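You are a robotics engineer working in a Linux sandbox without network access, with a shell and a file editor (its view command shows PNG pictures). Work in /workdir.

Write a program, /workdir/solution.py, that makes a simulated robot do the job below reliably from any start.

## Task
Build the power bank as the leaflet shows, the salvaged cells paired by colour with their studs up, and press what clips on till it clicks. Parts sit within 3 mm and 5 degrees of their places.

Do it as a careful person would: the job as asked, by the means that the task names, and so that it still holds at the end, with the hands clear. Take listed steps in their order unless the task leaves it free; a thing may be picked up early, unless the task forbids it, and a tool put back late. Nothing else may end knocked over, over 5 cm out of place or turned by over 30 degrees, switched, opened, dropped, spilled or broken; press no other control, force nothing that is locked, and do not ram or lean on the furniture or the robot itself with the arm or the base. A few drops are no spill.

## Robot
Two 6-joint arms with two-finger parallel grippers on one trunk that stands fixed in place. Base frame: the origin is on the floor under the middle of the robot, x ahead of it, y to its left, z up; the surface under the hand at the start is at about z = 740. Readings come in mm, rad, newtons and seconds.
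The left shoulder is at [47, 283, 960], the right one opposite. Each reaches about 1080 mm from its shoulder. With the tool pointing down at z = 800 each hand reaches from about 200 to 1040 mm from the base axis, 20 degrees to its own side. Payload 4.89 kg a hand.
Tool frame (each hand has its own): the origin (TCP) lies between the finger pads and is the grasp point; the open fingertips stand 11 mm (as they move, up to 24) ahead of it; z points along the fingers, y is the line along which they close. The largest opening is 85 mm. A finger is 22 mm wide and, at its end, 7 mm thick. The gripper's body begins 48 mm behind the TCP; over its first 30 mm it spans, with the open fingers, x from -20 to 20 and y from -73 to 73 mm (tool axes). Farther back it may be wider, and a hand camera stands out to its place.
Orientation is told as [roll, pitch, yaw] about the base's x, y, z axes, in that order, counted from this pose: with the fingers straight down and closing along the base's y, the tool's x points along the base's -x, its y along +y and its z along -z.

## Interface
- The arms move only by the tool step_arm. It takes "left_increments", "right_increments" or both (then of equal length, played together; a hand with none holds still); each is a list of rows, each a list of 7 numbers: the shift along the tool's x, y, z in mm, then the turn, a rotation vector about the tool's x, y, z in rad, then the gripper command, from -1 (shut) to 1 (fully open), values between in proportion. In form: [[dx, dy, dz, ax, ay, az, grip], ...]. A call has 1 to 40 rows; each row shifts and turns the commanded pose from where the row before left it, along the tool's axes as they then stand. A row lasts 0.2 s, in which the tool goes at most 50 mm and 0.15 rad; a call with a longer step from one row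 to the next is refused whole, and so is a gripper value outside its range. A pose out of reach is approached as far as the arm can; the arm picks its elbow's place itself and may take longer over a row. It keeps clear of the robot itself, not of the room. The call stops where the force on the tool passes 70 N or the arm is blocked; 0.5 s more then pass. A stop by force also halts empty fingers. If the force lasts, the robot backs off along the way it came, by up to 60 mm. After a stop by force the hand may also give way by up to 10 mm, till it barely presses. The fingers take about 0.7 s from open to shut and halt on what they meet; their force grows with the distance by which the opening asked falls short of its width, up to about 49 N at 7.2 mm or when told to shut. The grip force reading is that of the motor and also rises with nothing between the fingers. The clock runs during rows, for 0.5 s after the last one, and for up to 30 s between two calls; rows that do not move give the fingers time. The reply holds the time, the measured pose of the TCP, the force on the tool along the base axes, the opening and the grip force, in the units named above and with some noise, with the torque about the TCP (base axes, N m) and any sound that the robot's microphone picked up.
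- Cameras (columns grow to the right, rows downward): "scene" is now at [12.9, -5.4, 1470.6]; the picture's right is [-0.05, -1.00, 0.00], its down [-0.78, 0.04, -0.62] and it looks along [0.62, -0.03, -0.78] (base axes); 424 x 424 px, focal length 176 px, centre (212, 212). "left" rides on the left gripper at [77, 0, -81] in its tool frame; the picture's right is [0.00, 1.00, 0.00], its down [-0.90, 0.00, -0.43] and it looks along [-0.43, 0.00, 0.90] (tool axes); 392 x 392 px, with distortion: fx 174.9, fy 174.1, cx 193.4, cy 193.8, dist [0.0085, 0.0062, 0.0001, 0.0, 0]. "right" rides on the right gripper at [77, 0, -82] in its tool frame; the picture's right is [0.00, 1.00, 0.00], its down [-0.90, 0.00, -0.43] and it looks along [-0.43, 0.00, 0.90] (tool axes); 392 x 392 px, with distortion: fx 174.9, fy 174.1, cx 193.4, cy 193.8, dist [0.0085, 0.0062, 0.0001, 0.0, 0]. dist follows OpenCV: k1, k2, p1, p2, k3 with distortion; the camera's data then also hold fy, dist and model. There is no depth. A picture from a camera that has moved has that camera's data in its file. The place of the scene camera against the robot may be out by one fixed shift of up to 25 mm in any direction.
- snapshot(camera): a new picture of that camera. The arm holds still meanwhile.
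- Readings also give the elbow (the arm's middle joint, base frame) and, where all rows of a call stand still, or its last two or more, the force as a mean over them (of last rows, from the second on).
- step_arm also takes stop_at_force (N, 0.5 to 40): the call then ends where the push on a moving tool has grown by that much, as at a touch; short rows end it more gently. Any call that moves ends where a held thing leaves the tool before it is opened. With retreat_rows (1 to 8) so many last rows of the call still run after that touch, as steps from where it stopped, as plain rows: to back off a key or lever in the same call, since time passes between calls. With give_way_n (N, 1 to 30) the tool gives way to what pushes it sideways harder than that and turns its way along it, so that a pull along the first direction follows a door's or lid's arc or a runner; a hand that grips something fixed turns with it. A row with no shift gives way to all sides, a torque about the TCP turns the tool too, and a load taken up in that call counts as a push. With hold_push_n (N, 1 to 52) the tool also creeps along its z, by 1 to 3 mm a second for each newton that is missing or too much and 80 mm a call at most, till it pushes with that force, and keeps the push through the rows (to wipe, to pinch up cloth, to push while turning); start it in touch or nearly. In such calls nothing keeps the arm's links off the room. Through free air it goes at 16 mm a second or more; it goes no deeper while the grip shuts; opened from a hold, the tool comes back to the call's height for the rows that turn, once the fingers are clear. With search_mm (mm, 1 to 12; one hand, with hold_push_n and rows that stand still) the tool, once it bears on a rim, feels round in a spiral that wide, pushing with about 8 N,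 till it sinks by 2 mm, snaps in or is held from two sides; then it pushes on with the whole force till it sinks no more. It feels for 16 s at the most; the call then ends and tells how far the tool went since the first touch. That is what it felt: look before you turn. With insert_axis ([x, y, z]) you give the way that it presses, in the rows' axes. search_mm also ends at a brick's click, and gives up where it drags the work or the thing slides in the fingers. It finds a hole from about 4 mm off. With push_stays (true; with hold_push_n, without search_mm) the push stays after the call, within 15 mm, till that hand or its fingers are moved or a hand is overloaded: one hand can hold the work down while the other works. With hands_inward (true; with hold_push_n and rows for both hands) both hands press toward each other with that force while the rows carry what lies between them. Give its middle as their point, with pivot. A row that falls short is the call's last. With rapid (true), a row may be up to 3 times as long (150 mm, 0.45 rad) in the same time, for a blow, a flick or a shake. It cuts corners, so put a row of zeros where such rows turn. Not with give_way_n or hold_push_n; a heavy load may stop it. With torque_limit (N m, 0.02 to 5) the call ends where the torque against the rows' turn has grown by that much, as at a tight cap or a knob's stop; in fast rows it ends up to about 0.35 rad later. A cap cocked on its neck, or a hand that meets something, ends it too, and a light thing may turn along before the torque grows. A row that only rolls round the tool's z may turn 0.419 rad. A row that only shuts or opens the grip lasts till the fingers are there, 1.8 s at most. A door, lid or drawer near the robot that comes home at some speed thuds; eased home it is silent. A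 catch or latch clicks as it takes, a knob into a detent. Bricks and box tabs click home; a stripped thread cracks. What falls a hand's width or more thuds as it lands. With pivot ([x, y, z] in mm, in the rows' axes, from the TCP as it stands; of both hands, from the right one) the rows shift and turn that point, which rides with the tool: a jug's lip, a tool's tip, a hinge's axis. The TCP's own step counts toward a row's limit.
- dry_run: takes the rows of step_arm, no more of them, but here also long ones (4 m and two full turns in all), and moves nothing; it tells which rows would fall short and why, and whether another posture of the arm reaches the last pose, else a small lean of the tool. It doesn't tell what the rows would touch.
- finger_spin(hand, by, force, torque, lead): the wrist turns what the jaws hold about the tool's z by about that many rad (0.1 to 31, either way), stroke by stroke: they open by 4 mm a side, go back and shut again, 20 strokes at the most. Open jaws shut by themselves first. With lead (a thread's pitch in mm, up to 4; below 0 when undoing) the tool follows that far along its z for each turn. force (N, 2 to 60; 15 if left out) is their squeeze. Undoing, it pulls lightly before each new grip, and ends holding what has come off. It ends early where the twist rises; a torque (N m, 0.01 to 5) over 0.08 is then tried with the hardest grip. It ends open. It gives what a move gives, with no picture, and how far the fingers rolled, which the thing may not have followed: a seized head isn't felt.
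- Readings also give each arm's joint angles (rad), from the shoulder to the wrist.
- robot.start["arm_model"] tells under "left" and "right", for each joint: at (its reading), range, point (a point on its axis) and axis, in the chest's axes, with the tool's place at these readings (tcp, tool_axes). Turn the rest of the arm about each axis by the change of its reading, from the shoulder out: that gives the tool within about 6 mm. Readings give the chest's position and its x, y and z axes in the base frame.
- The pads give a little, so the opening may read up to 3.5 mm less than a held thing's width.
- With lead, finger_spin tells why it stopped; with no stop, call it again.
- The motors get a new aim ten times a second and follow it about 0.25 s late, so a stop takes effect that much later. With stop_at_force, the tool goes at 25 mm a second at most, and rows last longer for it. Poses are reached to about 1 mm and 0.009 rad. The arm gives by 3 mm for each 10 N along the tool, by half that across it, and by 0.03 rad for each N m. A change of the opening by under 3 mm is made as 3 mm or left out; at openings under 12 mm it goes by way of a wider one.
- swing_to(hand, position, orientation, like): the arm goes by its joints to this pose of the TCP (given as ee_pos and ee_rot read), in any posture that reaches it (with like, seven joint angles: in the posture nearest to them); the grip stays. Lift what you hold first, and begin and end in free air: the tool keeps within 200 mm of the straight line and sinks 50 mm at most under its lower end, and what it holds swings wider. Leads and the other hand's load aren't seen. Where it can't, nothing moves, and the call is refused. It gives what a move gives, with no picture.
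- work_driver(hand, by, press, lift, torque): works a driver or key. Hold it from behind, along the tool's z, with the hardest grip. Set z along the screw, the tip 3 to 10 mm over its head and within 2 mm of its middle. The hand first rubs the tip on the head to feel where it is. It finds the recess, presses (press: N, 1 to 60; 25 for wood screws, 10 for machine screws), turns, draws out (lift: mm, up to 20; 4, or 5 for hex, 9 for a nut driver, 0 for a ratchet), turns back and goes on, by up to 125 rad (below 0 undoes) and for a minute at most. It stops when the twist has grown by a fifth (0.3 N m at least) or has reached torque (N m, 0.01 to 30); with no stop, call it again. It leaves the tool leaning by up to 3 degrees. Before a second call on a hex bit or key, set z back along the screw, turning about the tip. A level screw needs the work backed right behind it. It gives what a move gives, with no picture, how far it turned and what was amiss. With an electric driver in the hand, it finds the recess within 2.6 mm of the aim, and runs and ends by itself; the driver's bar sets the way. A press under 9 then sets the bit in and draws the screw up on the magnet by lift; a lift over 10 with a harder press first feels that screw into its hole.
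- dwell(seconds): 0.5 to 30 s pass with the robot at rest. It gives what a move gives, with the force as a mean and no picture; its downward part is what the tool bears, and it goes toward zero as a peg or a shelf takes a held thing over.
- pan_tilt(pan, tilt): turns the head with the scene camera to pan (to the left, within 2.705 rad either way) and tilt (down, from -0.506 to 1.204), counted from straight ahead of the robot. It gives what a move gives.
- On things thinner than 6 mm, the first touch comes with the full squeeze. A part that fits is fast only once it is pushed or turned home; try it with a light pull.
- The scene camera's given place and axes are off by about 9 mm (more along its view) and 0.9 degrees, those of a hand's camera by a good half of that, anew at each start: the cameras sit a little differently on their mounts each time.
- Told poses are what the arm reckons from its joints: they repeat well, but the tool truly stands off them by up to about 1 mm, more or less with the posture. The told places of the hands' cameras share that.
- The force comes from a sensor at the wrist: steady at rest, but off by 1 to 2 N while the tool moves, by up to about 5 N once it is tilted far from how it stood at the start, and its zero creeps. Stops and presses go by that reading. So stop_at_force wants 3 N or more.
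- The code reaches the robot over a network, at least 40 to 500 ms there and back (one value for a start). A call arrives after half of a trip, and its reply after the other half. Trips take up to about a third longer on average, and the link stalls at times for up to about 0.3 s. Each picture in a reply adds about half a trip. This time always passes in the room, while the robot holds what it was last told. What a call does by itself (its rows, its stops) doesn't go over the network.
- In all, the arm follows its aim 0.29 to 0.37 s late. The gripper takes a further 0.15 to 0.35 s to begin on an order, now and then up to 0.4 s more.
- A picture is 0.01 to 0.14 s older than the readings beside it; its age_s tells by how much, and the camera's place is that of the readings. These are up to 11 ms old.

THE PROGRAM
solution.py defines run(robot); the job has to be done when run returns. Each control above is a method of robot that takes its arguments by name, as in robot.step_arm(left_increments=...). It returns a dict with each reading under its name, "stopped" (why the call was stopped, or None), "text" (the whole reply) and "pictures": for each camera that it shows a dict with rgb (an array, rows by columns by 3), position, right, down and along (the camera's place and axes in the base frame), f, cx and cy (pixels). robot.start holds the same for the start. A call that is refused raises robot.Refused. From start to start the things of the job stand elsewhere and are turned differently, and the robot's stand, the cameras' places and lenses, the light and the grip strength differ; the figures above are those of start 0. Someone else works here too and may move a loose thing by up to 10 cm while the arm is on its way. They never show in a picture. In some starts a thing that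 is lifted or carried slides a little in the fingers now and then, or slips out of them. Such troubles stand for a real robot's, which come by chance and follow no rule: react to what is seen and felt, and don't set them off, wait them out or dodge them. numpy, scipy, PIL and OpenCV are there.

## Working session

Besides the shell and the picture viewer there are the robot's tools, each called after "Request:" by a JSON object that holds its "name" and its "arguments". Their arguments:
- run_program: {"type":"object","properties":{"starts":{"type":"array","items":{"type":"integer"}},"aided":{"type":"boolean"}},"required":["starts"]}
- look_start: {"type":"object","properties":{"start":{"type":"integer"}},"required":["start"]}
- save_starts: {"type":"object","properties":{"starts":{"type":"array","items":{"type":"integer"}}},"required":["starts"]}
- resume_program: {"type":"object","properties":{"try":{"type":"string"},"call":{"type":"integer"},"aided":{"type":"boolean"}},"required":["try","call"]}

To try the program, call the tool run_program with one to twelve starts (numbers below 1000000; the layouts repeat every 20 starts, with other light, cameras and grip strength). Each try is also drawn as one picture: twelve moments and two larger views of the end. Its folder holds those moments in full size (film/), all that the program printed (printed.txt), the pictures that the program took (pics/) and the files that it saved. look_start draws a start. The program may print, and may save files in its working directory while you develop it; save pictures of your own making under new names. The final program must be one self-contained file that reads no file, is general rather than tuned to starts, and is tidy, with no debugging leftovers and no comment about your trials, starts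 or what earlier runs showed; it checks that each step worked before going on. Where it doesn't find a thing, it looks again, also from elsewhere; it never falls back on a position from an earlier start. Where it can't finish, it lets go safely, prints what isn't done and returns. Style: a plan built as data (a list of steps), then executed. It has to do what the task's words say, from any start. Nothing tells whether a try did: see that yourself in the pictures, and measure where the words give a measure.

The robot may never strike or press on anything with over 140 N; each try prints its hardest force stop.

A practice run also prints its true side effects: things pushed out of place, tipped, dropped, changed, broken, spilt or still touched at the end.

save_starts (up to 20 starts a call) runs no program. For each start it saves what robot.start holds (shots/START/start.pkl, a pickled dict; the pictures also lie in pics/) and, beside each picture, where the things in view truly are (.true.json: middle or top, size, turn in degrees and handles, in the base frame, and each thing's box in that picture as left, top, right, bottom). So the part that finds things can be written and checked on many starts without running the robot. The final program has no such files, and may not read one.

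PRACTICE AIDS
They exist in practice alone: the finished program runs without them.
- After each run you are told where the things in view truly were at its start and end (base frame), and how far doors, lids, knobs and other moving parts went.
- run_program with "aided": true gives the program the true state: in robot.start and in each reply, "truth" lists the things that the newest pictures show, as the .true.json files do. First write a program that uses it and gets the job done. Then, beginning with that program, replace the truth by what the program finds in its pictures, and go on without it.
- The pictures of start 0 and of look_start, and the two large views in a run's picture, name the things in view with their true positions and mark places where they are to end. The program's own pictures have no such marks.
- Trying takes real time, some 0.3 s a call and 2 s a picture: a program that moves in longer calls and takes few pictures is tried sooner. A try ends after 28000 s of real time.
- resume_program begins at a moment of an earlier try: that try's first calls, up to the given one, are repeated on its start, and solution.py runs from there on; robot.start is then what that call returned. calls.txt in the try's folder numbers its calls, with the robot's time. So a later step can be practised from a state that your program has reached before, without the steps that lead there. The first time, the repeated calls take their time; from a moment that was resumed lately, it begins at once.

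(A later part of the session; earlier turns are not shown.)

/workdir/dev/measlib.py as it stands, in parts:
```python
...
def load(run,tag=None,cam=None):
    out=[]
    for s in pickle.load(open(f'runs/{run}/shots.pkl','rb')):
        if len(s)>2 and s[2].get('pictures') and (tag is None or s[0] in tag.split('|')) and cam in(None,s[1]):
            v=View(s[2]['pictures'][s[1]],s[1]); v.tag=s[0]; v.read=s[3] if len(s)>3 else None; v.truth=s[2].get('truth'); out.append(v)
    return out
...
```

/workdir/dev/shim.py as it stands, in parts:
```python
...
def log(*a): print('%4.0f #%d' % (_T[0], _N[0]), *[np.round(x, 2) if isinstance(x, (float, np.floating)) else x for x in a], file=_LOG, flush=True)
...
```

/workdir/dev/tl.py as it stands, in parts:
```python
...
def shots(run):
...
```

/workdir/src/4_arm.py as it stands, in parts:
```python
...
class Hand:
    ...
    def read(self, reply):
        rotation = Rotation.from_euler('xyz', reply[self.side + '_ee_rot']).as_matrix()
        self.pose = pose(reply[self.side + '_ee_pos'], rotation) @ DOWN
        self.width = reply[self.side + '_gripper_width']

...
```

```bash
cd /workdir && sed -n 335,400p runs/018_start4/log.txt | cut -c1-200; echo ------; sed -n 375,420p runs/021_start6/log.txt | cut -c1-200; cat runs/022_start4/log.txt | cut -c1-200; ls runs/021_start6
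```

```text
 813 #374    held display truth-exp in tool [-0.4 -0.3  0.8] tilt 0 yaw -90.0 [  0.1  -0.1 -89.4]
 813 #374    fit line_up 1 moved [ 0.1 -0.3 -0.4] [ 0.1 -0.1 -0.1]
 813 #374    fit line_up 1 moved [ 0.2 -2.2 -2.6] [-1.4 -0.1 -0.1]
 813 #374    fit line_up 1 moved [ 0.3 -0.3  0.1] [ 0.  -0.  -0.1]
 817 #376    arm r [5] [638.0, 86.4, 861.4] F [-0.2, 0.1, 1.6] w 18.1 stopped in row 6 (right hand): force
 817 #376 lower True [-0.  -0.3 -0.3]
 822 #378    arm r [12] [638.1, 86.5, 861.3] F [-0.2, -0.2, 1.3] w 18.1 stopped in row 6 (right hand): force
 825 #379    arm r [24] [638.8, 86.9, 860.8] F [0.4, 0.0, 2.4] w 18.1 stopped in row 11 (right hand): force
 828 #380    arm r [34] [639.0, 87.0, 860.6] F [0.9, 1.0, 3.0] w 18.1 stopped in row 14 (right hand): force
 831 #381    arm r [40] [638.9, 87.3, 858.9] F [-1.1, 0.4, 5.2] w 18.1 stopped in row 10 (right hand): force
 837 #384    arm r [5] [638.8, 86.1, 859.6] F [-1.5, -0.5, 1.2] w 18.1 stopped in row 5 (right hand): force
 837 #384 lower True [-0.4 -0.6 -2.1]
 840 #386    arm r [12] [639.0, 86.3, 858.9] F [-0.8, -1.0, 3.0] w 18.1 stopped in row 7 (right hand): force
 844 #387    arm r [24] [639.2, 86.8, 857.4] F [-0.4, 0.0, 0.9] w 18.1 heard: snap | stopped in row 11 (right hand): force
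 848 #389 clicks 1
 848 #389 sits
 856 #393    fit locate_work 2 moved [0.2 2.1 0.6] [ 0.   0.  -1.7]
 856 #393    rate locate_work merit 12013 share 0.76 outline 0.98
 856 #393 work r [651.7  52.2 746. ][  0.    0.  -91.2] [([652.0, 52.0, 757.0], -91.0, 0)]
 856 #393    fit sits 2 moved [-0.1  0.2  1.1] [2.3 1.8 1.3]
 856 #393    rate sits merit 478 share 0.36 outline 0.86
 856 #393 ==== STEP button 11
 869 #398    rec button 0.83/1.00 [(161, 0), (162, 90), (155, 90)]
 869 #398 examine button 2 [640.7 256.6 751.1] [-0.  -0.  -2.4] [([641.0, 256.0, 751.0], -174.0, 0)]
 878 #402    fit locate_work 2 moved [-0.1  0.   0.1] [-0.   0.  -0.2]
 878 #402    rate locate_work merit 11328 share 0.76 outline 0.95
 878 #402 work l [651.6  52.2 746. ][  0.    0.  -91.4] [([652.0, 52.0, 757.0], -91.0, 0)]
 878 #402 pick l [640.7 256.6 773.7][-0.  -0.  -2.4] 28
 888 #405    arm l [6] [641.2, 256.0, 773.5] F [0.2, 0.3, 0.1] w 27.6 
 888 #406    fit pick 1 moved [0.4 0.3 0. ] [-0.   0.   0.1]
 888 #406    rate pick merit 168 share 0.80 outline 0.99
 888 #406    fit pick 3 moved [0.1 0.2 0.2] [-0.  -0.  -0.2]
 890 #407 grip l 13.7 off [ 0.5  0.  -0.4][ 0.  -0.4  0. ]
 890 #408    held button truth-exp in tool [-0.3 -0.1  0.4] tilt 0 yaw -174.0 [ 0.1 -0.  -2.7]
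 893 #409 insert l
 893 #409 line_up
 896 #411    held button truth-exp in tool [-0.1  0.7  0.9] tilt 1 yaw -173.0 [-0.3 -0.1 -1.3]
 896 #411    fit line_up 1 moved [-0.1  0.6 -0.2] [-0.  0.  0.]
 896 #411    fit line_up 1 moved [-0.8  0.8  0.7] [ 0.   1.8 -0. ]
 896 #411    fit line_up 1 moved [0.1 0.2 0.3] [-0.  0. -0.]
 905 #416    arm l [5] [639.1, 45.7, 861.1] F [-0.1, 0.2, 1.3] w 13.7 stopped in row 5 (left hand): force
 905 #416 lower True [ 0.1 -0.5  1.3]
 909 #418    arm l [12] [639.4, 45.5, 861.1] F [-0.6, 0.4, 1.6] w 13.7 stopped in row 6 (left hand): force
 912 #419    arm l [24] [639.4, 45.5, 861.1] F [0.2, 0.7, 2.4] w 13.7 stopped in row 10 (left hand): force
 915 #420    arm l [34] [639.6, 45.7, 859.8] F [-0.3, 0.7, 2.7] w 13.7 heard: snap | stopped in row 14 (left hand): force
 917 #421    arm l [] [639.1, 46.1, 858.8] F [-0.2, 0.4, 0.4] w 19.2 heard: pop
 919 #422 clicks 4
 919 #422 sits
 927 #426    fit locate_work 2 moved [ 0.6 -0.4  0.2] [ 0.  0. -0.]
 927 #426    rate locate_work merit 10732 share 0.76 outline 0.97
 927 #426 work l [652.2  52.1 746. ][  0.    0.  -91.4] [([652.0, 52.0, 757.0], -91.0, 0)]
 927 #426    fit sits 2 moved [-0.1  0.  -0.1] [-0.8 -0.2 -0. ]
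 927 #426    rate sits merit 127 share 0.76 outline 0.65
 927 #426 ==== STEP lens 12
 941 #431    rec lens 0.54/0.90 [(198, 0), (215, 90), (207, 180)]
 941 #431 examine lens 2 [ 654.  -248.6  753.5] [ 0.  -0.  -6.5] [([654.0, -249.0, 753.0], -44.0, 0)]
 950 #435    fit locate_work 2 moved [0.1 0.1 0.4] [0.  0.  0.2]
 950 #435    rate locate_work merit 11235 share 0.76 outline 0.94
 950 #435 work r [652.3  52.1 746. ][  0.    0.  -91.3] [([652.0, 52.0, 757.0], -91.0, 0)]
 950 #435 pick r [ 654.  -248.6  773.5][ 0.  -0.  -6.5] 34
 962 #440    arm r [6] [653.3, -248.6, 773.4] F [0.2, 0.5, 0.5] w 33.6 
 962 #441    fit pick 1 moved [0.9 0.  0. ] [ 0.   0.  -0.3]
 962 #441    rate pick merit 115 share 0.31 outline 0.80
 962 #441    fit pick 3 moved [0.1 0.1 0.4] [ 0.  -0.  -1.7]
 965 #442 grip r 19.9 off [-0.8  0.  -0.5][0.  0.1 0. ]
 965 #443    held lens truth-exp in tool [ 0.1 -0.5  0.9] tilt 0 yaw -44.0 [ 0.1 -0.  -6.5]
------
 738 #390 work r [651.3  50.  746. ][  0.    0.  -90.4] [([651.0, 50.0, 757.0], -90.0, 0)]
 738 #390 pick r [ 796.3 -151.4  773.2][ 0.  -0.  -5.8] 34
 747 #395    arm r [6] [796.5, -152.1, 773.0] F [-0.3, 0.8, -0.2] w 34.4 
 747 #396    fit pick 1 moved [ 1.1 -0.1  0.1] [-0.   0.  -0.3]
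 747 #396    rate pick merit 189 share 0.50 outline 0.94 view 1.00
 747 #396    fit pick 3 moved [0.1 0.  0.4] [ 0.  -0.  -0.6]
 750 #397 grip r 19.9 off [ 0.2  0.  -0.6][0.  0.2 0. ]
 750 #398    held lens truth-exp in tool [0.3 0.2 0.8] tilt 1 yaw -168.0 [-0.1  0.  -5.6]
 752 #399 insert r
 752 #399 line_up
 755 #401    held lens truth-exp in tool [-0.1 -0.5  1.2] tilt 1 yaw -133.0 [ 0.1 -0.2 29.4]
 755 #401    fit line_up 1 moved [0.1 0.3 0.3] [0. 0. 0.]
 755 #401    fit line_up 1 moved [-0.   0.2  1.2] [ 0.  0. -0.]
 755 #401    fit line_up 1 moved [0.1 0.2 0.1] [0. 0. 0.]
 755 #401    rate line_up merit 6743 share 0.73 outline 0.92 view 0.60
 758 #403    arm r [5] [638.7, 10.2, 860.2] F [-0.5, 0.9, 1.0] w 19.9 stopped in row 5 (right hand): force
 758 #403 lower True [0.5 0.1 1.8]
 762 #405    arm r [12] [638.7, 10.2, 860.1] F [-0.8, 1.0, 2.4] w 19.9 stopped in row 6 (right hand): force
 765 #406    arm r [24] [638.9, 10.1, 860.1] F [0.4, 1.6, 3.5] w 19.9 stopped in row 11 (right hand): force
 768 #407    arm r [34] [639.4, 10.5, 860.0] F [-0.6, 1.3, 5.3] w 19.9 stopped in row 14 (right hand): force
 771 #408    arm r [40] [639.8, 10.6, 859.2] F [1.4, 1.1, 4.5] w 19.9 stopped in row 9 (right hand): force
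 772 #409    arm r [] [638.9, 10.1, 862.7] F [0.4, 2.0, -4.5] w 19.9 heard: snap
 774 #410    arm r [] [637.8, 10.8, 866.2] F [0.0, 1.2, -0.4] w 19.9 heard: pop
 776 #412    arm r [5] [637.6, 11.3, 861.7] F [-0.5, 1.1, 0.8] w 19.9 stopped in row 3 (right hand): force
 776 #412 lower True [0.  0.2 3.3]
 779 #414 clicks 2
 779 #414 sits
 786 #418    fit locate_work 2 moved [-1.3 -2.2  0.4] [0.  0.  1.1]
 786 #418    rate locate_work merit 10041 share 0.74 outline 0.80 view 0.99
 786 #418 work r [650.1  48.  746. ][  0.    0.  -89.3] [([650.0, 47.0, 757.0], -89.0, 0)]
 786 #418    fit sits 2 moved [0.  1.7 2.5] [4.  2.2 0.7]
 786 #418 ==== STEP handle 13
 794 #422    rec handle 0.76/0.98 [(1088, 0), (-220, 180)]
 794 #422 examine handle 2 [729.5 -43.5 751.8] [ 90.  -0. 130.] [([729.0, -44.0, 752.0], 130.0, 90)]
 806 #427    fit locate_work 2 moved [-0.4 -1.2  0.2] [-0.  0.  0.]
 806 #427    rate locate_work merit 10237 share 0.74 outline 0.94 view 0.99
 806 #427 work l [649.7  46.8 746. ][  0.    0.  -89.3] [([650.0, 47.0, 757.0], -89.0, 0)]
 806 #427 pick r [756.5 -75.7 772.2][ -0.   0. -50.] 36
 818 #431    arm r [6] [756.4, -76.1, 772.1] F [0.1, 1.2, 0.5] w 35.5 
 818 #432    fit pick 1 moved [-0.   0.   0.2] [ 0.  -0.   0.1]
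 818 #432    rate pick merit 1212 share 0.87 outline 0.90 view 1.00
 818 #432    fit pick 3 moved [-0.   0.   0.1] [ 0. -0.  0.]
 820 #433 grip r 22.1 off [ 0.2  0.  -0.2][0. 0. 0.]
 820 #434    held handle truth-exp in tool [ 0.  -0.4  0.2] tilt 90 yaw 130.0 [ 89.4  -0.  130.1]
 822 #435 pass_on
 822 #435 !! TROUBLE in travel the right hand finds no clear way
 921 #2 button [639.1  46.4 866.2]
 928 #6    arm l [8] [639.5, 46.2, 866.2] F [-0.4, 0.5, 1.1] w 0.0 stopped in row 5 (left hand): force
 930 #7    arm l [12] [639.5, 45.9, 866.2] F [0.2, 0.7, 1.5] w 0.0 stopped in row 6 (left hand): force
 933 #8    arm l [24] [639.7, 45.9, 866.2] F [-0.9, 0.9, 2.1] w 0.0 stopped in row 10 (left hand): force
 936 #9    arm l [34] [640.0, 45.9, 866.1] F [-1.0, 0.8, 3.9] w 0.0 stopped in row 13 (left hand): force
 939 #10    arm l [40] [640.3, 45.9, 866.1] F [-0.1, 0.3, 4.9] w 0.0 stopped in row 9 (left hand): force
 940 #11 display [640.   86.4 865.2]
 947 #15    arm l [8] [639.9, 86.2, 866.5] F [-0.1, 0.4, 1.6] w 0.0 stopped in row 5 (left hand): force
 949 #16    arm l [12] [640.0, 86.1, 866.5] F [0.2, 0.0, 1.4] w 0.0 stopped in row 6 (left hand): force
 952 #17    arm l [24] [640.0, 86.2, 865.3] F [0.4, 0.1, 1.9] w 0.0 heard: snap | stopped in row 11 (left hand): force
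calls.txt
film
film.png
log.txt
pics
printed.txt
shots.pkl
solution.py
```

```bash
cd /workdir && cat > dev/tz.py <<'E'
import pickle,sys
S=pickle.load(open(sys.argv[1]+'/shots.pkl','rb')); lo,hi=int(sys.argv[2]),int(sys.argv[3])
for s in S:
    if lo<=s['n']<=hi:
        print(s['n'],s['side'][0],[(t['name'][:9],t['centre'],t['yaw'],t['tilt']) for t in s['truth'] if any(k in t['name'] for k in sys.argv[4:])])
E
python3 dev/tz.py runs/018_start4 370 470 display button lens cover | cut -c1-260; python3 dev/tz.py runs/021_start6 395 430 display button lens | cut -c1-260
```

```text
371 r [('orange po', [651.0, 50.0, 798.0], -89.0, 0), ('charge di', [510.0, -148.0, 751.0], -8.0, 0), ('white tor', [654.0, -249.0, 753.0], -44.0, 0)]
374 r [('orange po', [651.0, 50.0, 798.0], -89.0, 0), ('charge di', [637.0, 84.0, 847.0], -90.0, 0), ('white tor', [654.0, -249.0, 753.0], -44.0, 0)]
391 r [('orange po', [652.0, 52.0, 798.0], -91.0, 0), ('charge di', [640.0, 86.0, 837.0], -90.0, 3), ('white tor', [654.0, -249.0, 753.0], -44.0, 0)]
393 r [('orange po', [652.0, 52.0, 798.0], -91.0, 0), ('charge di', [640.0, 86.0, 837.0], -90.0, 3), ('green pow', [641.0, 256.0, 751.0], -174.0, 0), ('white tor', [654.0, -249.0, 753.0], -44.0, 0)]
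396 l [('orange po', [652.0, 52.0, 798.0], -91.0, 0), ('charge di', [640.0, 86.0, 837.0], -90.0, 3), ('green pow', [641.0, 256.0, 751.0], -174.0, 0)]
398 l [('orange po', [652.0, 52.0, 798.0], -91.0, 0), ('charge di', [640.0, 86.0, 837.0], -90.0, 3), ('green pow', [641.0, 256.0, 751.0], -174.0, 0)]
400 l [('orange po', [652.0, 52.0, 798.0], -91.0, 0), ('charge di', [640.0, 86.0, 837.0], -90.0, 3), ('green pow', [641.0, 256.0, 751.0], -174.0, 0), ('white tor', [654.0, -249.0, 753.0], -44.0, 0)]
402 l [('orange po', [652.0, 52.0, 798.0], -91.0, 0), ('charge di', [640.0, 86.0, 837.0], -90.0, 3), ('green pow', [641.0, 256.0, 751.0], -174.0, 0)]
406 l [('orange po', [652.0, 52.0, 798.0], -91.0, 0), ('charge di', [640.0, 86.0, 837.0], -90.0, 3), ('green pow', [641.0, 256.0, 751.0], -174.0, 0)]
408 l [('orange po', [652.0, 52.0, 798.0], -91.0, 0), ('charge di', [640.0, 86.0, 837.0], -90.0, 3), ('green pow', [641.0, 256.0, 751.0], -174.0, 0)]
411 l [('orange po', [652.0, 52.0, 798.0], -91.0, 0), ('charge di', [640.0, 86.0, 837.0], -90.0, 3), ('green pow', [638.0, 47.0, 848.0], -173.0, 1)]
424 l [('orange po', [652.0, 52.0, 798.0], -91.0, 0), ('charge di', [640.0, 86.0, 838.0], -91.0, 0), ('green pow', [639.0, 46.0, 837.0], -173.0, 0), ('white tor', [654.0, -249.0, 753.0], -44.0, 0)]
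426 l [('orange po', [652.0, 52.0, 798.0], -91.0, 0), ('charge di', [640.0, 86.0, 838.0], -91.0, 0), ('green pow', [639.0, 46.0, 837.0], -173.0, 0)]
429 r [('orange po', [652.0, 52.0, 798.0], -91.0, 0), ('charge di', [640.0, 86.0, 838.0], -91.0, 0), ('green pow', [639.0, 46.0, 837.0], -173.0, 0), ('white tor', [654.0, -249.0, 753.0], -44.0, 0)]
431 r [('orange po', [652.0, 52.0, 798.0], -91.0, 0), ('charge di', [640.0, 86.0, 838.0], -91.0, 0), ('green pow', [639.0, 46.0, 837.0], -173.0, 0), ('white tor', [654.0, -249.0, 753.0], -44.0, 0)]
433 r [('orange po', [652.0, 52.0, 798.0], -91.0, 0), ('charge di', [640.0, 86.0, 838.0], -91.0, 0), ('green pow', [639.0, 46.0, 837.0], -173.0, 0)]
435 r [('orange po', [652.0, 52.0, 798.0], -91.0, 0), ('charge di', [640.0, 86.0, 838.0], -91.0, 0), ('green pow', [639.0, 46.0, 837.0], -173.0, 0), ('white tor', [654.0, -249.0, 753.0], -44.0, 0)]
441 r [('orange po', [652.0, 52.0, 798.0], -91.0, 0), ('charge di', [640.0, 86.0, 838.0], -91.0, 0), ('green pow', [639.0, 46.0, 837.0], -173.0, 0), ('white tor', [654.0, -249.0, 753.0], -44.0, 0)]
443 r [('orange po', [652.0, 52.0, 798.0], -91.0, 0), ('charge di', [640.0, 86.0, 838.0], -91.0, 0), ('green pow', [639.0, 46.0, 837.0], -173.0, 0), ('white tor', [654.0, -249.0, 753.0], -44.0, 0)]
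446 r [('orange po', [652.0, 52.0, 798.0], -91.0, 0), ('charge di', [640.0, 86.0, 838.0], -91.0, 0), ('green pow', [639.0, 46.0, 837.0], -173.0, 0), ('white tor', [638.0, 13.0, 848.0], -9.0, 0)]
454 r [('orange po', [652.0, 52.0, 798.0], -91.0, 0), ('charge di', [640.0, 86.0, 838.0], -91.0, 0), ('green pow', [639.0, 46.0, 837.0], -173.0, 0), ('white tor', [639.0, 12.0, 839.0], -9.0, 0)]
456 r [('orange po', [652.0, 52.0, 798.0], -91.0, 0), ('charge di', [640.0, 86.0, 838.0], -91.0, 0), ('green pow', [639.0, 46.0, 837.0], -173.0, 0), ('white tor', [639.0, 12.0, 839.0], -9.0, 0)]
458 r [('orange po', [652.0, 52.0, 798.0], -91.0, 0), ('charge di', [640.0, 86.0, 838.0], -91.0, 0), ('green pow', [639.0, 46.0, 837.0], -173.0, 0), ('white tor', [639.0, 12.0, 839.0], -9.0, 0)]
460 r [('orange po', [652.0, 52.0, 798.0], -91.0, 0), ('charge di', [640.0, 86.0, 838.0], -91.0, 0), ('green pow', [639.0, 46.0, 837.0], -173.0, 0), ('white tor', [639.0, 12.0, 839.0], -9.0, 0)]
463 l [('orange po', [652.0, 52.0, 798.0], -91.0, 0), ('charge di', [640.0, 86.0, 838.0], -91.0, 0), ('green pow', [639.0, 46.0, 837.0], -173.0, 0), ('white tor', [639.0, 12.0, 839.0], -9.0, 0)]
465 l [('orange po', [652.0, 52.0, 798.0], -91.0, 0), ('charge di', [640.0, 86.0, 838.0], -91.0, 0), ('green pow', [639.0, 46.0, 837.0], -173.0, 0), ('white tor', [639.0, 12.0, 839.0], -9.0, 0)]
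469 r [('orange po', [652.0, 52.0, 798.0], -91.0, 0), ('charge di', [640.0, 86.0, 838.0], -91.0, 0), ('green pow', [639.0, 46.0, 837.0], -173.0, 0), ('white tor', [639.0, 12.0, 839.0], -9.0, 0)]
396 r [('charge di', [638.0, 84.0, 837.0], -90.0, 0), ('green pow', [638.0, 44.0, 837.0], 50.0, 0), ('white tor', [796.0, -152.0, 753.0], -168.0, 0)]
398 r [('charge di', [638.0, 84.0, 837.0], -90.0, 0), ('green pow', [638.0, 44.0, 837.0], 50.0, 0), ('white tor', [796.0, -152.0, 753.0], -168.0, 1)]
401 r [('charge di', [638.0, 84.0, 837.0], -90.0, 0), ('green pow', [638.0, 44.0, 837.0], 50.0, 0), ('white tor', [639.0, 11.0, 854.0], -133.0, 1)]
416 r [('charge di', [637.0, 81.0, 837.0], -89.0, 0), ('green pow', [637.0, 41.0, 837.0], 51.0, 0), ('white tor', [637.0, 9.0, 841.0], -134.0, 13)]
418 r [('charge di', [637.0, 81.0, 837.0], -89.0, 0), ('green pow', [637.0, 41.0, 837.0], 51.0, 0), ('white tor', [637.0, 9.0, 841.0], -134.0, 13)]
420 r [('charge di', [637.0, 81.0, 837.0], -89.0, 0), ('green pow', [637.0, 41.0, 837.0], 51.0, 0), ('white tor', [637.0, 9.0, 841.0], -134.0, 13)]
422 r [('charge di', [637.0, 81.0, 837.0], -89.0, 0), ('green pow', [637.0, 41.0, 837.0], 51.0, 0), ('white tor', [637.0, 9.0, 841.0], -134.0, 13)]
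425 l [('charge di', [637.0, 81.0, 837.0], -89.0, 0), ('green pow', [637.0, 41.0, 837.0], 51.0, 0), ('white tor', [637.0, 9.0, 841.0], -134.0, 13)]
427 l [('charge di', [637.0, 81.0, 837.0], -89.0, 0), ('green pow', [637.0, 41.0, 837.0], 51.0, 0), ('white tor', [637.0, 9.0, 841.0], -134.0, 13)]
```

```bash
cd /workdir && grep -h "rec display" runs/018*/log.txt runs/021*/log.txt | cut -c10-120 | head -50; echo; grep -h "rec cover" runs/018*/log.txt runs/021*/log.txt | cut -c10-120 | head -40; echo; grep -h "fit sits" runs/021*/log.txt | awk '{print}' | wc -l
```

```text
    rec display 0.73/1.00 [(832, 0), (525, 180), (127, 180)]
    rec display 0.80/1.00 [(751, 0), (465, 180), (250, 180)]
    rec display 0.84/1.00 [(803, 0), (497, 180), (276, 180)]
    rec display 0.84/1.00 [(797, 0), (499, 180), (271, 180)]
    rec display 0.76/1.00 [(785, 0), (457, 180), (119, 180)]
    rec display 0.77/1.00 [(785, 0), (496, 180), (161, 180)]
    rec display 0.75/0.99 [(531, 0), (326, 180), (78, 180)]
    rec display 0.81/0.98 [(999, 0), (610, 180), (186, 180)]
    rec display 0.69/0.97 [(801, 0), (416, 180), (103, 180)]
    rec display 0.76/1.00 [(920, 0), (601, 180), (181, 180)]
    rec display 0.81/0.97 [(988, 0), (651, 180), (195, 180)]
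    rec display 0.74/0.98 [(1005, 0), (647, 180), (137, 180)]
    rec display 0.62/1.00 [(660, 0), (423, 180), (-32, 180)]
    rec display 0.76/1.00 [(947, 0), (599, 180), (123, 180)]
    rec display 0.78/1.00 [(718, 0), (409, 180), (147, 180)]
    rec display 0.77/1.00 [(784, 0), (501, 180), (164, 180)]
    rec display 0.79/1.00 [(847, 0), (515, 180), (146, 180)]
    rec display 0.56/1.00 [(798, 0), (472, 180), (-6, 180)]
    rec display 0.82/0.99 [(856, 0), (533, 180), (169, 180)]
    rec display 0.74/1.00 [(743, 0), (461, 180), (158, 180)]
    rec display 0.71/0.92 [(783, 0), (491, 180), (73, 180)]
    rec display 0.71/1.00 [(668, 0), (403, 180), (53, 180)]
    rec display 0.79/1.00 [(938, 0), (601, 180), (142, 180)]
    rec display 0.78/1.00 [(964, 0), (622, 180), (176, 180)]
    rec display 0.75/0.97 [(924, 0), (602, 180), (235, 31)]
    rec display 0.75/1.00 [(773, 0), (508, 180), (165, 180)]
    rec display 0.84/1.00 [(955, 0), (625, 180), (204, 180)]
    rec display 0.77/1.00 [(914, 0), (568, 180), (243, 180)]
    rec display 0.84/1.00 [(1000, 0), (640, 180), (225, 180)]

    rec cover 0.94/0.99 [(11814, 0), (11356, 180), (11302, 180)]
    rec cover 0.95/0.99 [(11710, 0), (11340, 180), (11299, 180)]
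    rec cover 0.89/0.94 [(10757, 0), (10486, 180), (10422, 180)]
    rec cover 0.92/0.95 [(11060, 0), (10859, 180), (10854, 180)]
    rec cover 0.13/0.08 [(1576, 0), (1467, 180), (1166, 9)]
    rec cover 0.09/0.08 [(1087, 0), (1073, 180), (869, 170)]
    rec cover 0.88/0.95 [(11155, 0), (10631, 180), (10517, 180)]
    rec cover 0.85/0.97 [(10869, 0), (10216, 180), (10069, 180)]
    rec cover 0.93/0.98 [(11776, 0), (11176, 180), (11161, 180)]
    rec cover 0.95/0.98 [(11260, 0), (11229, 180), (10949, 180)]
    rec cover 0.94/0.98 [(11149, 0), (11103, 180), (10853, 180)]
    rec cover 0.90/0.72 [(10577, 0), (10510, 179), (10462, 180)]
    rec cover 0.92/0.73 [(11147, 0), (10978, 180), (10975, 179)]
    rec cover 0.33/0.13 [(3614, 0), (3588, 180), (2411, 180)]
    rec cover 0.31/0.10 [(3428, 0), (3330, 180), (2049, 180)]
    rec cover 0.94/0.98 [(10814, 0), (10766, 180), (10557, 180)]
    rec cover 0.92/0.95 [(10770, 0), (10697, 180), (10435, 180)]
    rec cover 0.56/0.96 [(3967, 0), (3967, 180), (3753, 5)]
    rec cover 0.91/1.00 [(11374, 0), (11366, 1), (10623, 180)]
    rec cover 0.94/0.99 [(11873, 0), (11427, 180), (11386, 180)]
    rec cover 0.91/0.96 [(11393, 0), (10997, 180), (10942, 180)]
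    rec cover 0.91/0.95 [(9919, 0), (9670, 180), (9620, 180)]
    rec cover 0.92/0.96 [(9513, 0), (9314, 180), (9307, 180)]
    rec cover 0.90/0.90 [(7768, 0), (7677, 180), (7513, 180)]
    rec cover 0.95/0.97 [(12013, 0), (11590, 180), (11540, 180)]
    rec cover 0.94/0.94 [(11876, 0), (11510, 180), (11394, 180)]
    rec cover 0.94/0.94 [(11848, 0), (11310, 180), (11264, 180)]
    rec cover 0.92/0.96 [(11578, 0), (11130, 180), (10996, 180)]
    rec cover 0.94/0.95 [(11489, 0), (11269, 180), (11051, 180)]
    rec cover 0.73/0.97 [(6226, 0), (5982, 180), (5735, 180)]
    rec cover 0.86/0.96 [(10809, 0), (10444, 180), (10176, 180)]
    rec cover 0.90/0.97 [(11360, 0), (10870, 180), (10767, 180)]
    rec cover 0.93/0.97 [(10859, 0), (10792, 180), (10516, 180)]
    rec cover 0.89/0.86 [(10550, 0), (10451, 180), (10105, 180)]
    rec cover 0.93/0.96 [(11792, 0), (11221, 180), (11088, 180)]
    rec cover 0.91/0.98 [(11496, 0), (10866, 180), (10800, 180)]
    rec cover 0.36/0.24 [(4359, 0), (4301, 180), (4150, 58)]
    rec cover 0.43/0.24 [(4949, 0), (4785, 180), (4680, 180)]
    rec cover 0.90/0.97 [(11453, 0), (10804, 180), (10754, 180)]
    rec cover 0.93/0.99 [(10677, 0), (10628, 180), (10510, 180)]

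155
```

```bash
cd /workdir && cat > dev/sits.py <<'E'
import re,sys,glob,numpy as np,collections
R=collections.defaultdict(list)
for f in glob.glob('runs/018*/log.txt')+glob.glob('runs/02[13-9]*/log.txt')+glob.glob('runs/0[3-9]*/log.txt'):
    L=open(f).read().split('\n'); st=None
    for i,l in enumerate(L):
        if '==== STEP' in l: st=l.split('STEP ')[1].rsplit(' ',1)[0]
        m=re.search(r'fit sits \d moved \[(.*?)\] \[(.*?)\]',l)
        if m:
            a,b=[np.array(x.split(),float) for x in m.groups()]
            q=re.search(r'share (\S+) outline (\S+)',L[i+1]) if 'rate sits' in L[i+1] else None
            R[st.split()[-1]].append((np.linalg.norm(a),a[2],np.linalg.norm(b[:2]),abs(b[2]),(float(q[1])+2*float(q[2]))/3 if q else -1,f[5:-8]))
for k,v in R.items():
    A=np.array([x[:5] for x in v]); print(k,len(v),'off max %.1f z %.1f..%.1f tilt max %.1f yaw max %.1f q min %.2f med %.2f'%(A[:,0].max(),A[:,1].min(),A[:,1].max(),A[:,2].max(),A[:,3].max(),A[:,4].min(),np.median(A[:,4])))
    for x in v:
        if x[0]>2 or x[2]>3 or x[4]<.52: print('    ',np.round(x[:5],2),x[5])
E
python3 dev/sits.py
```

```text
cell 120 off max 1.7 z -1.3..0.8 tilt max 3.1 yaw max 2.9 q min 0.56 med 0.70
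     [ 1.61 -0.3   3.12  0.4   0.62] 021_start12
board 19 off max 1.3 z 0.3..1.1 tilt max 2.2 yaw max 0.8 q min 0.53 med 0.58
plate 19 off max 1.1 z -0.0..0.9 tilt max 1.1 yaw max 0.6 q min 0.76 med 0.84
fuse 19 off max 0.7 z -0.2..0.7 tilt max 2.8 yaw max 0.9 q min 0.74 med 0.76
cover 18 off max 0.8 z -0.2..0.8 tilt max 0.2 yaw max 0.0 q min 0.92 med 0.95
display 17 off max 1.1 z -0.4..1.1 tilt max 2.9 yaw max 1.3 q min 0.64 med 0.70
button 15 off max 0.6 z -0.4..0.6 tilt max 1.0 yaw max 0.3 q min 0.61 med 0.72
lens 14 off max 3.0 z 0.2..2.5 tilt max 4.6 yaw max 1.0 q min -1.00 med 0.88
     [ 3.02  2.5   4.57  0.7  -1.  ] 021_start6
handle 14 off max 1.5 z -1.4..-0.7 tilt max 5.1 yaw max 0.5 q min -1.00 med 0.63
     [ 1.34 -1.2   3.31  0.5   0.61] 018_start3
     [ 1.53 -1.4   4.6   0.4   0.64] 018_start2
     [ 1.46 -1.4   4.    0.1   0.65] 018_start4
     [ 1.08 -1.    3.3   0.1   0.64] 018_start5
     [ 1.16 -1.    3.81  0.4   0.61] 021_start14
     [ 1.27 -1.2   4.3   0.1   0.64] 021_start18
     [ 1.41 -1.3   4.6   0.1   0.61] 021_start15
     [ 1.16 -1.1   3.6   0.1   0.61] 021_start17
     [ 1.3  -1.2   3.4   0.4   0.63] 021_start11
     [ 1.3  -1.2   3.71  0.    0.65] 021_start9
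     [ 0.83 -0.7   4.55  0.3   0.6 ] 021_start12
     [ 1.43 -1.3   3.9   0.3   0.62] 021_start6
     [ 1.53 -1.4   5.1   0.1  -1.  ] 021_start7
```

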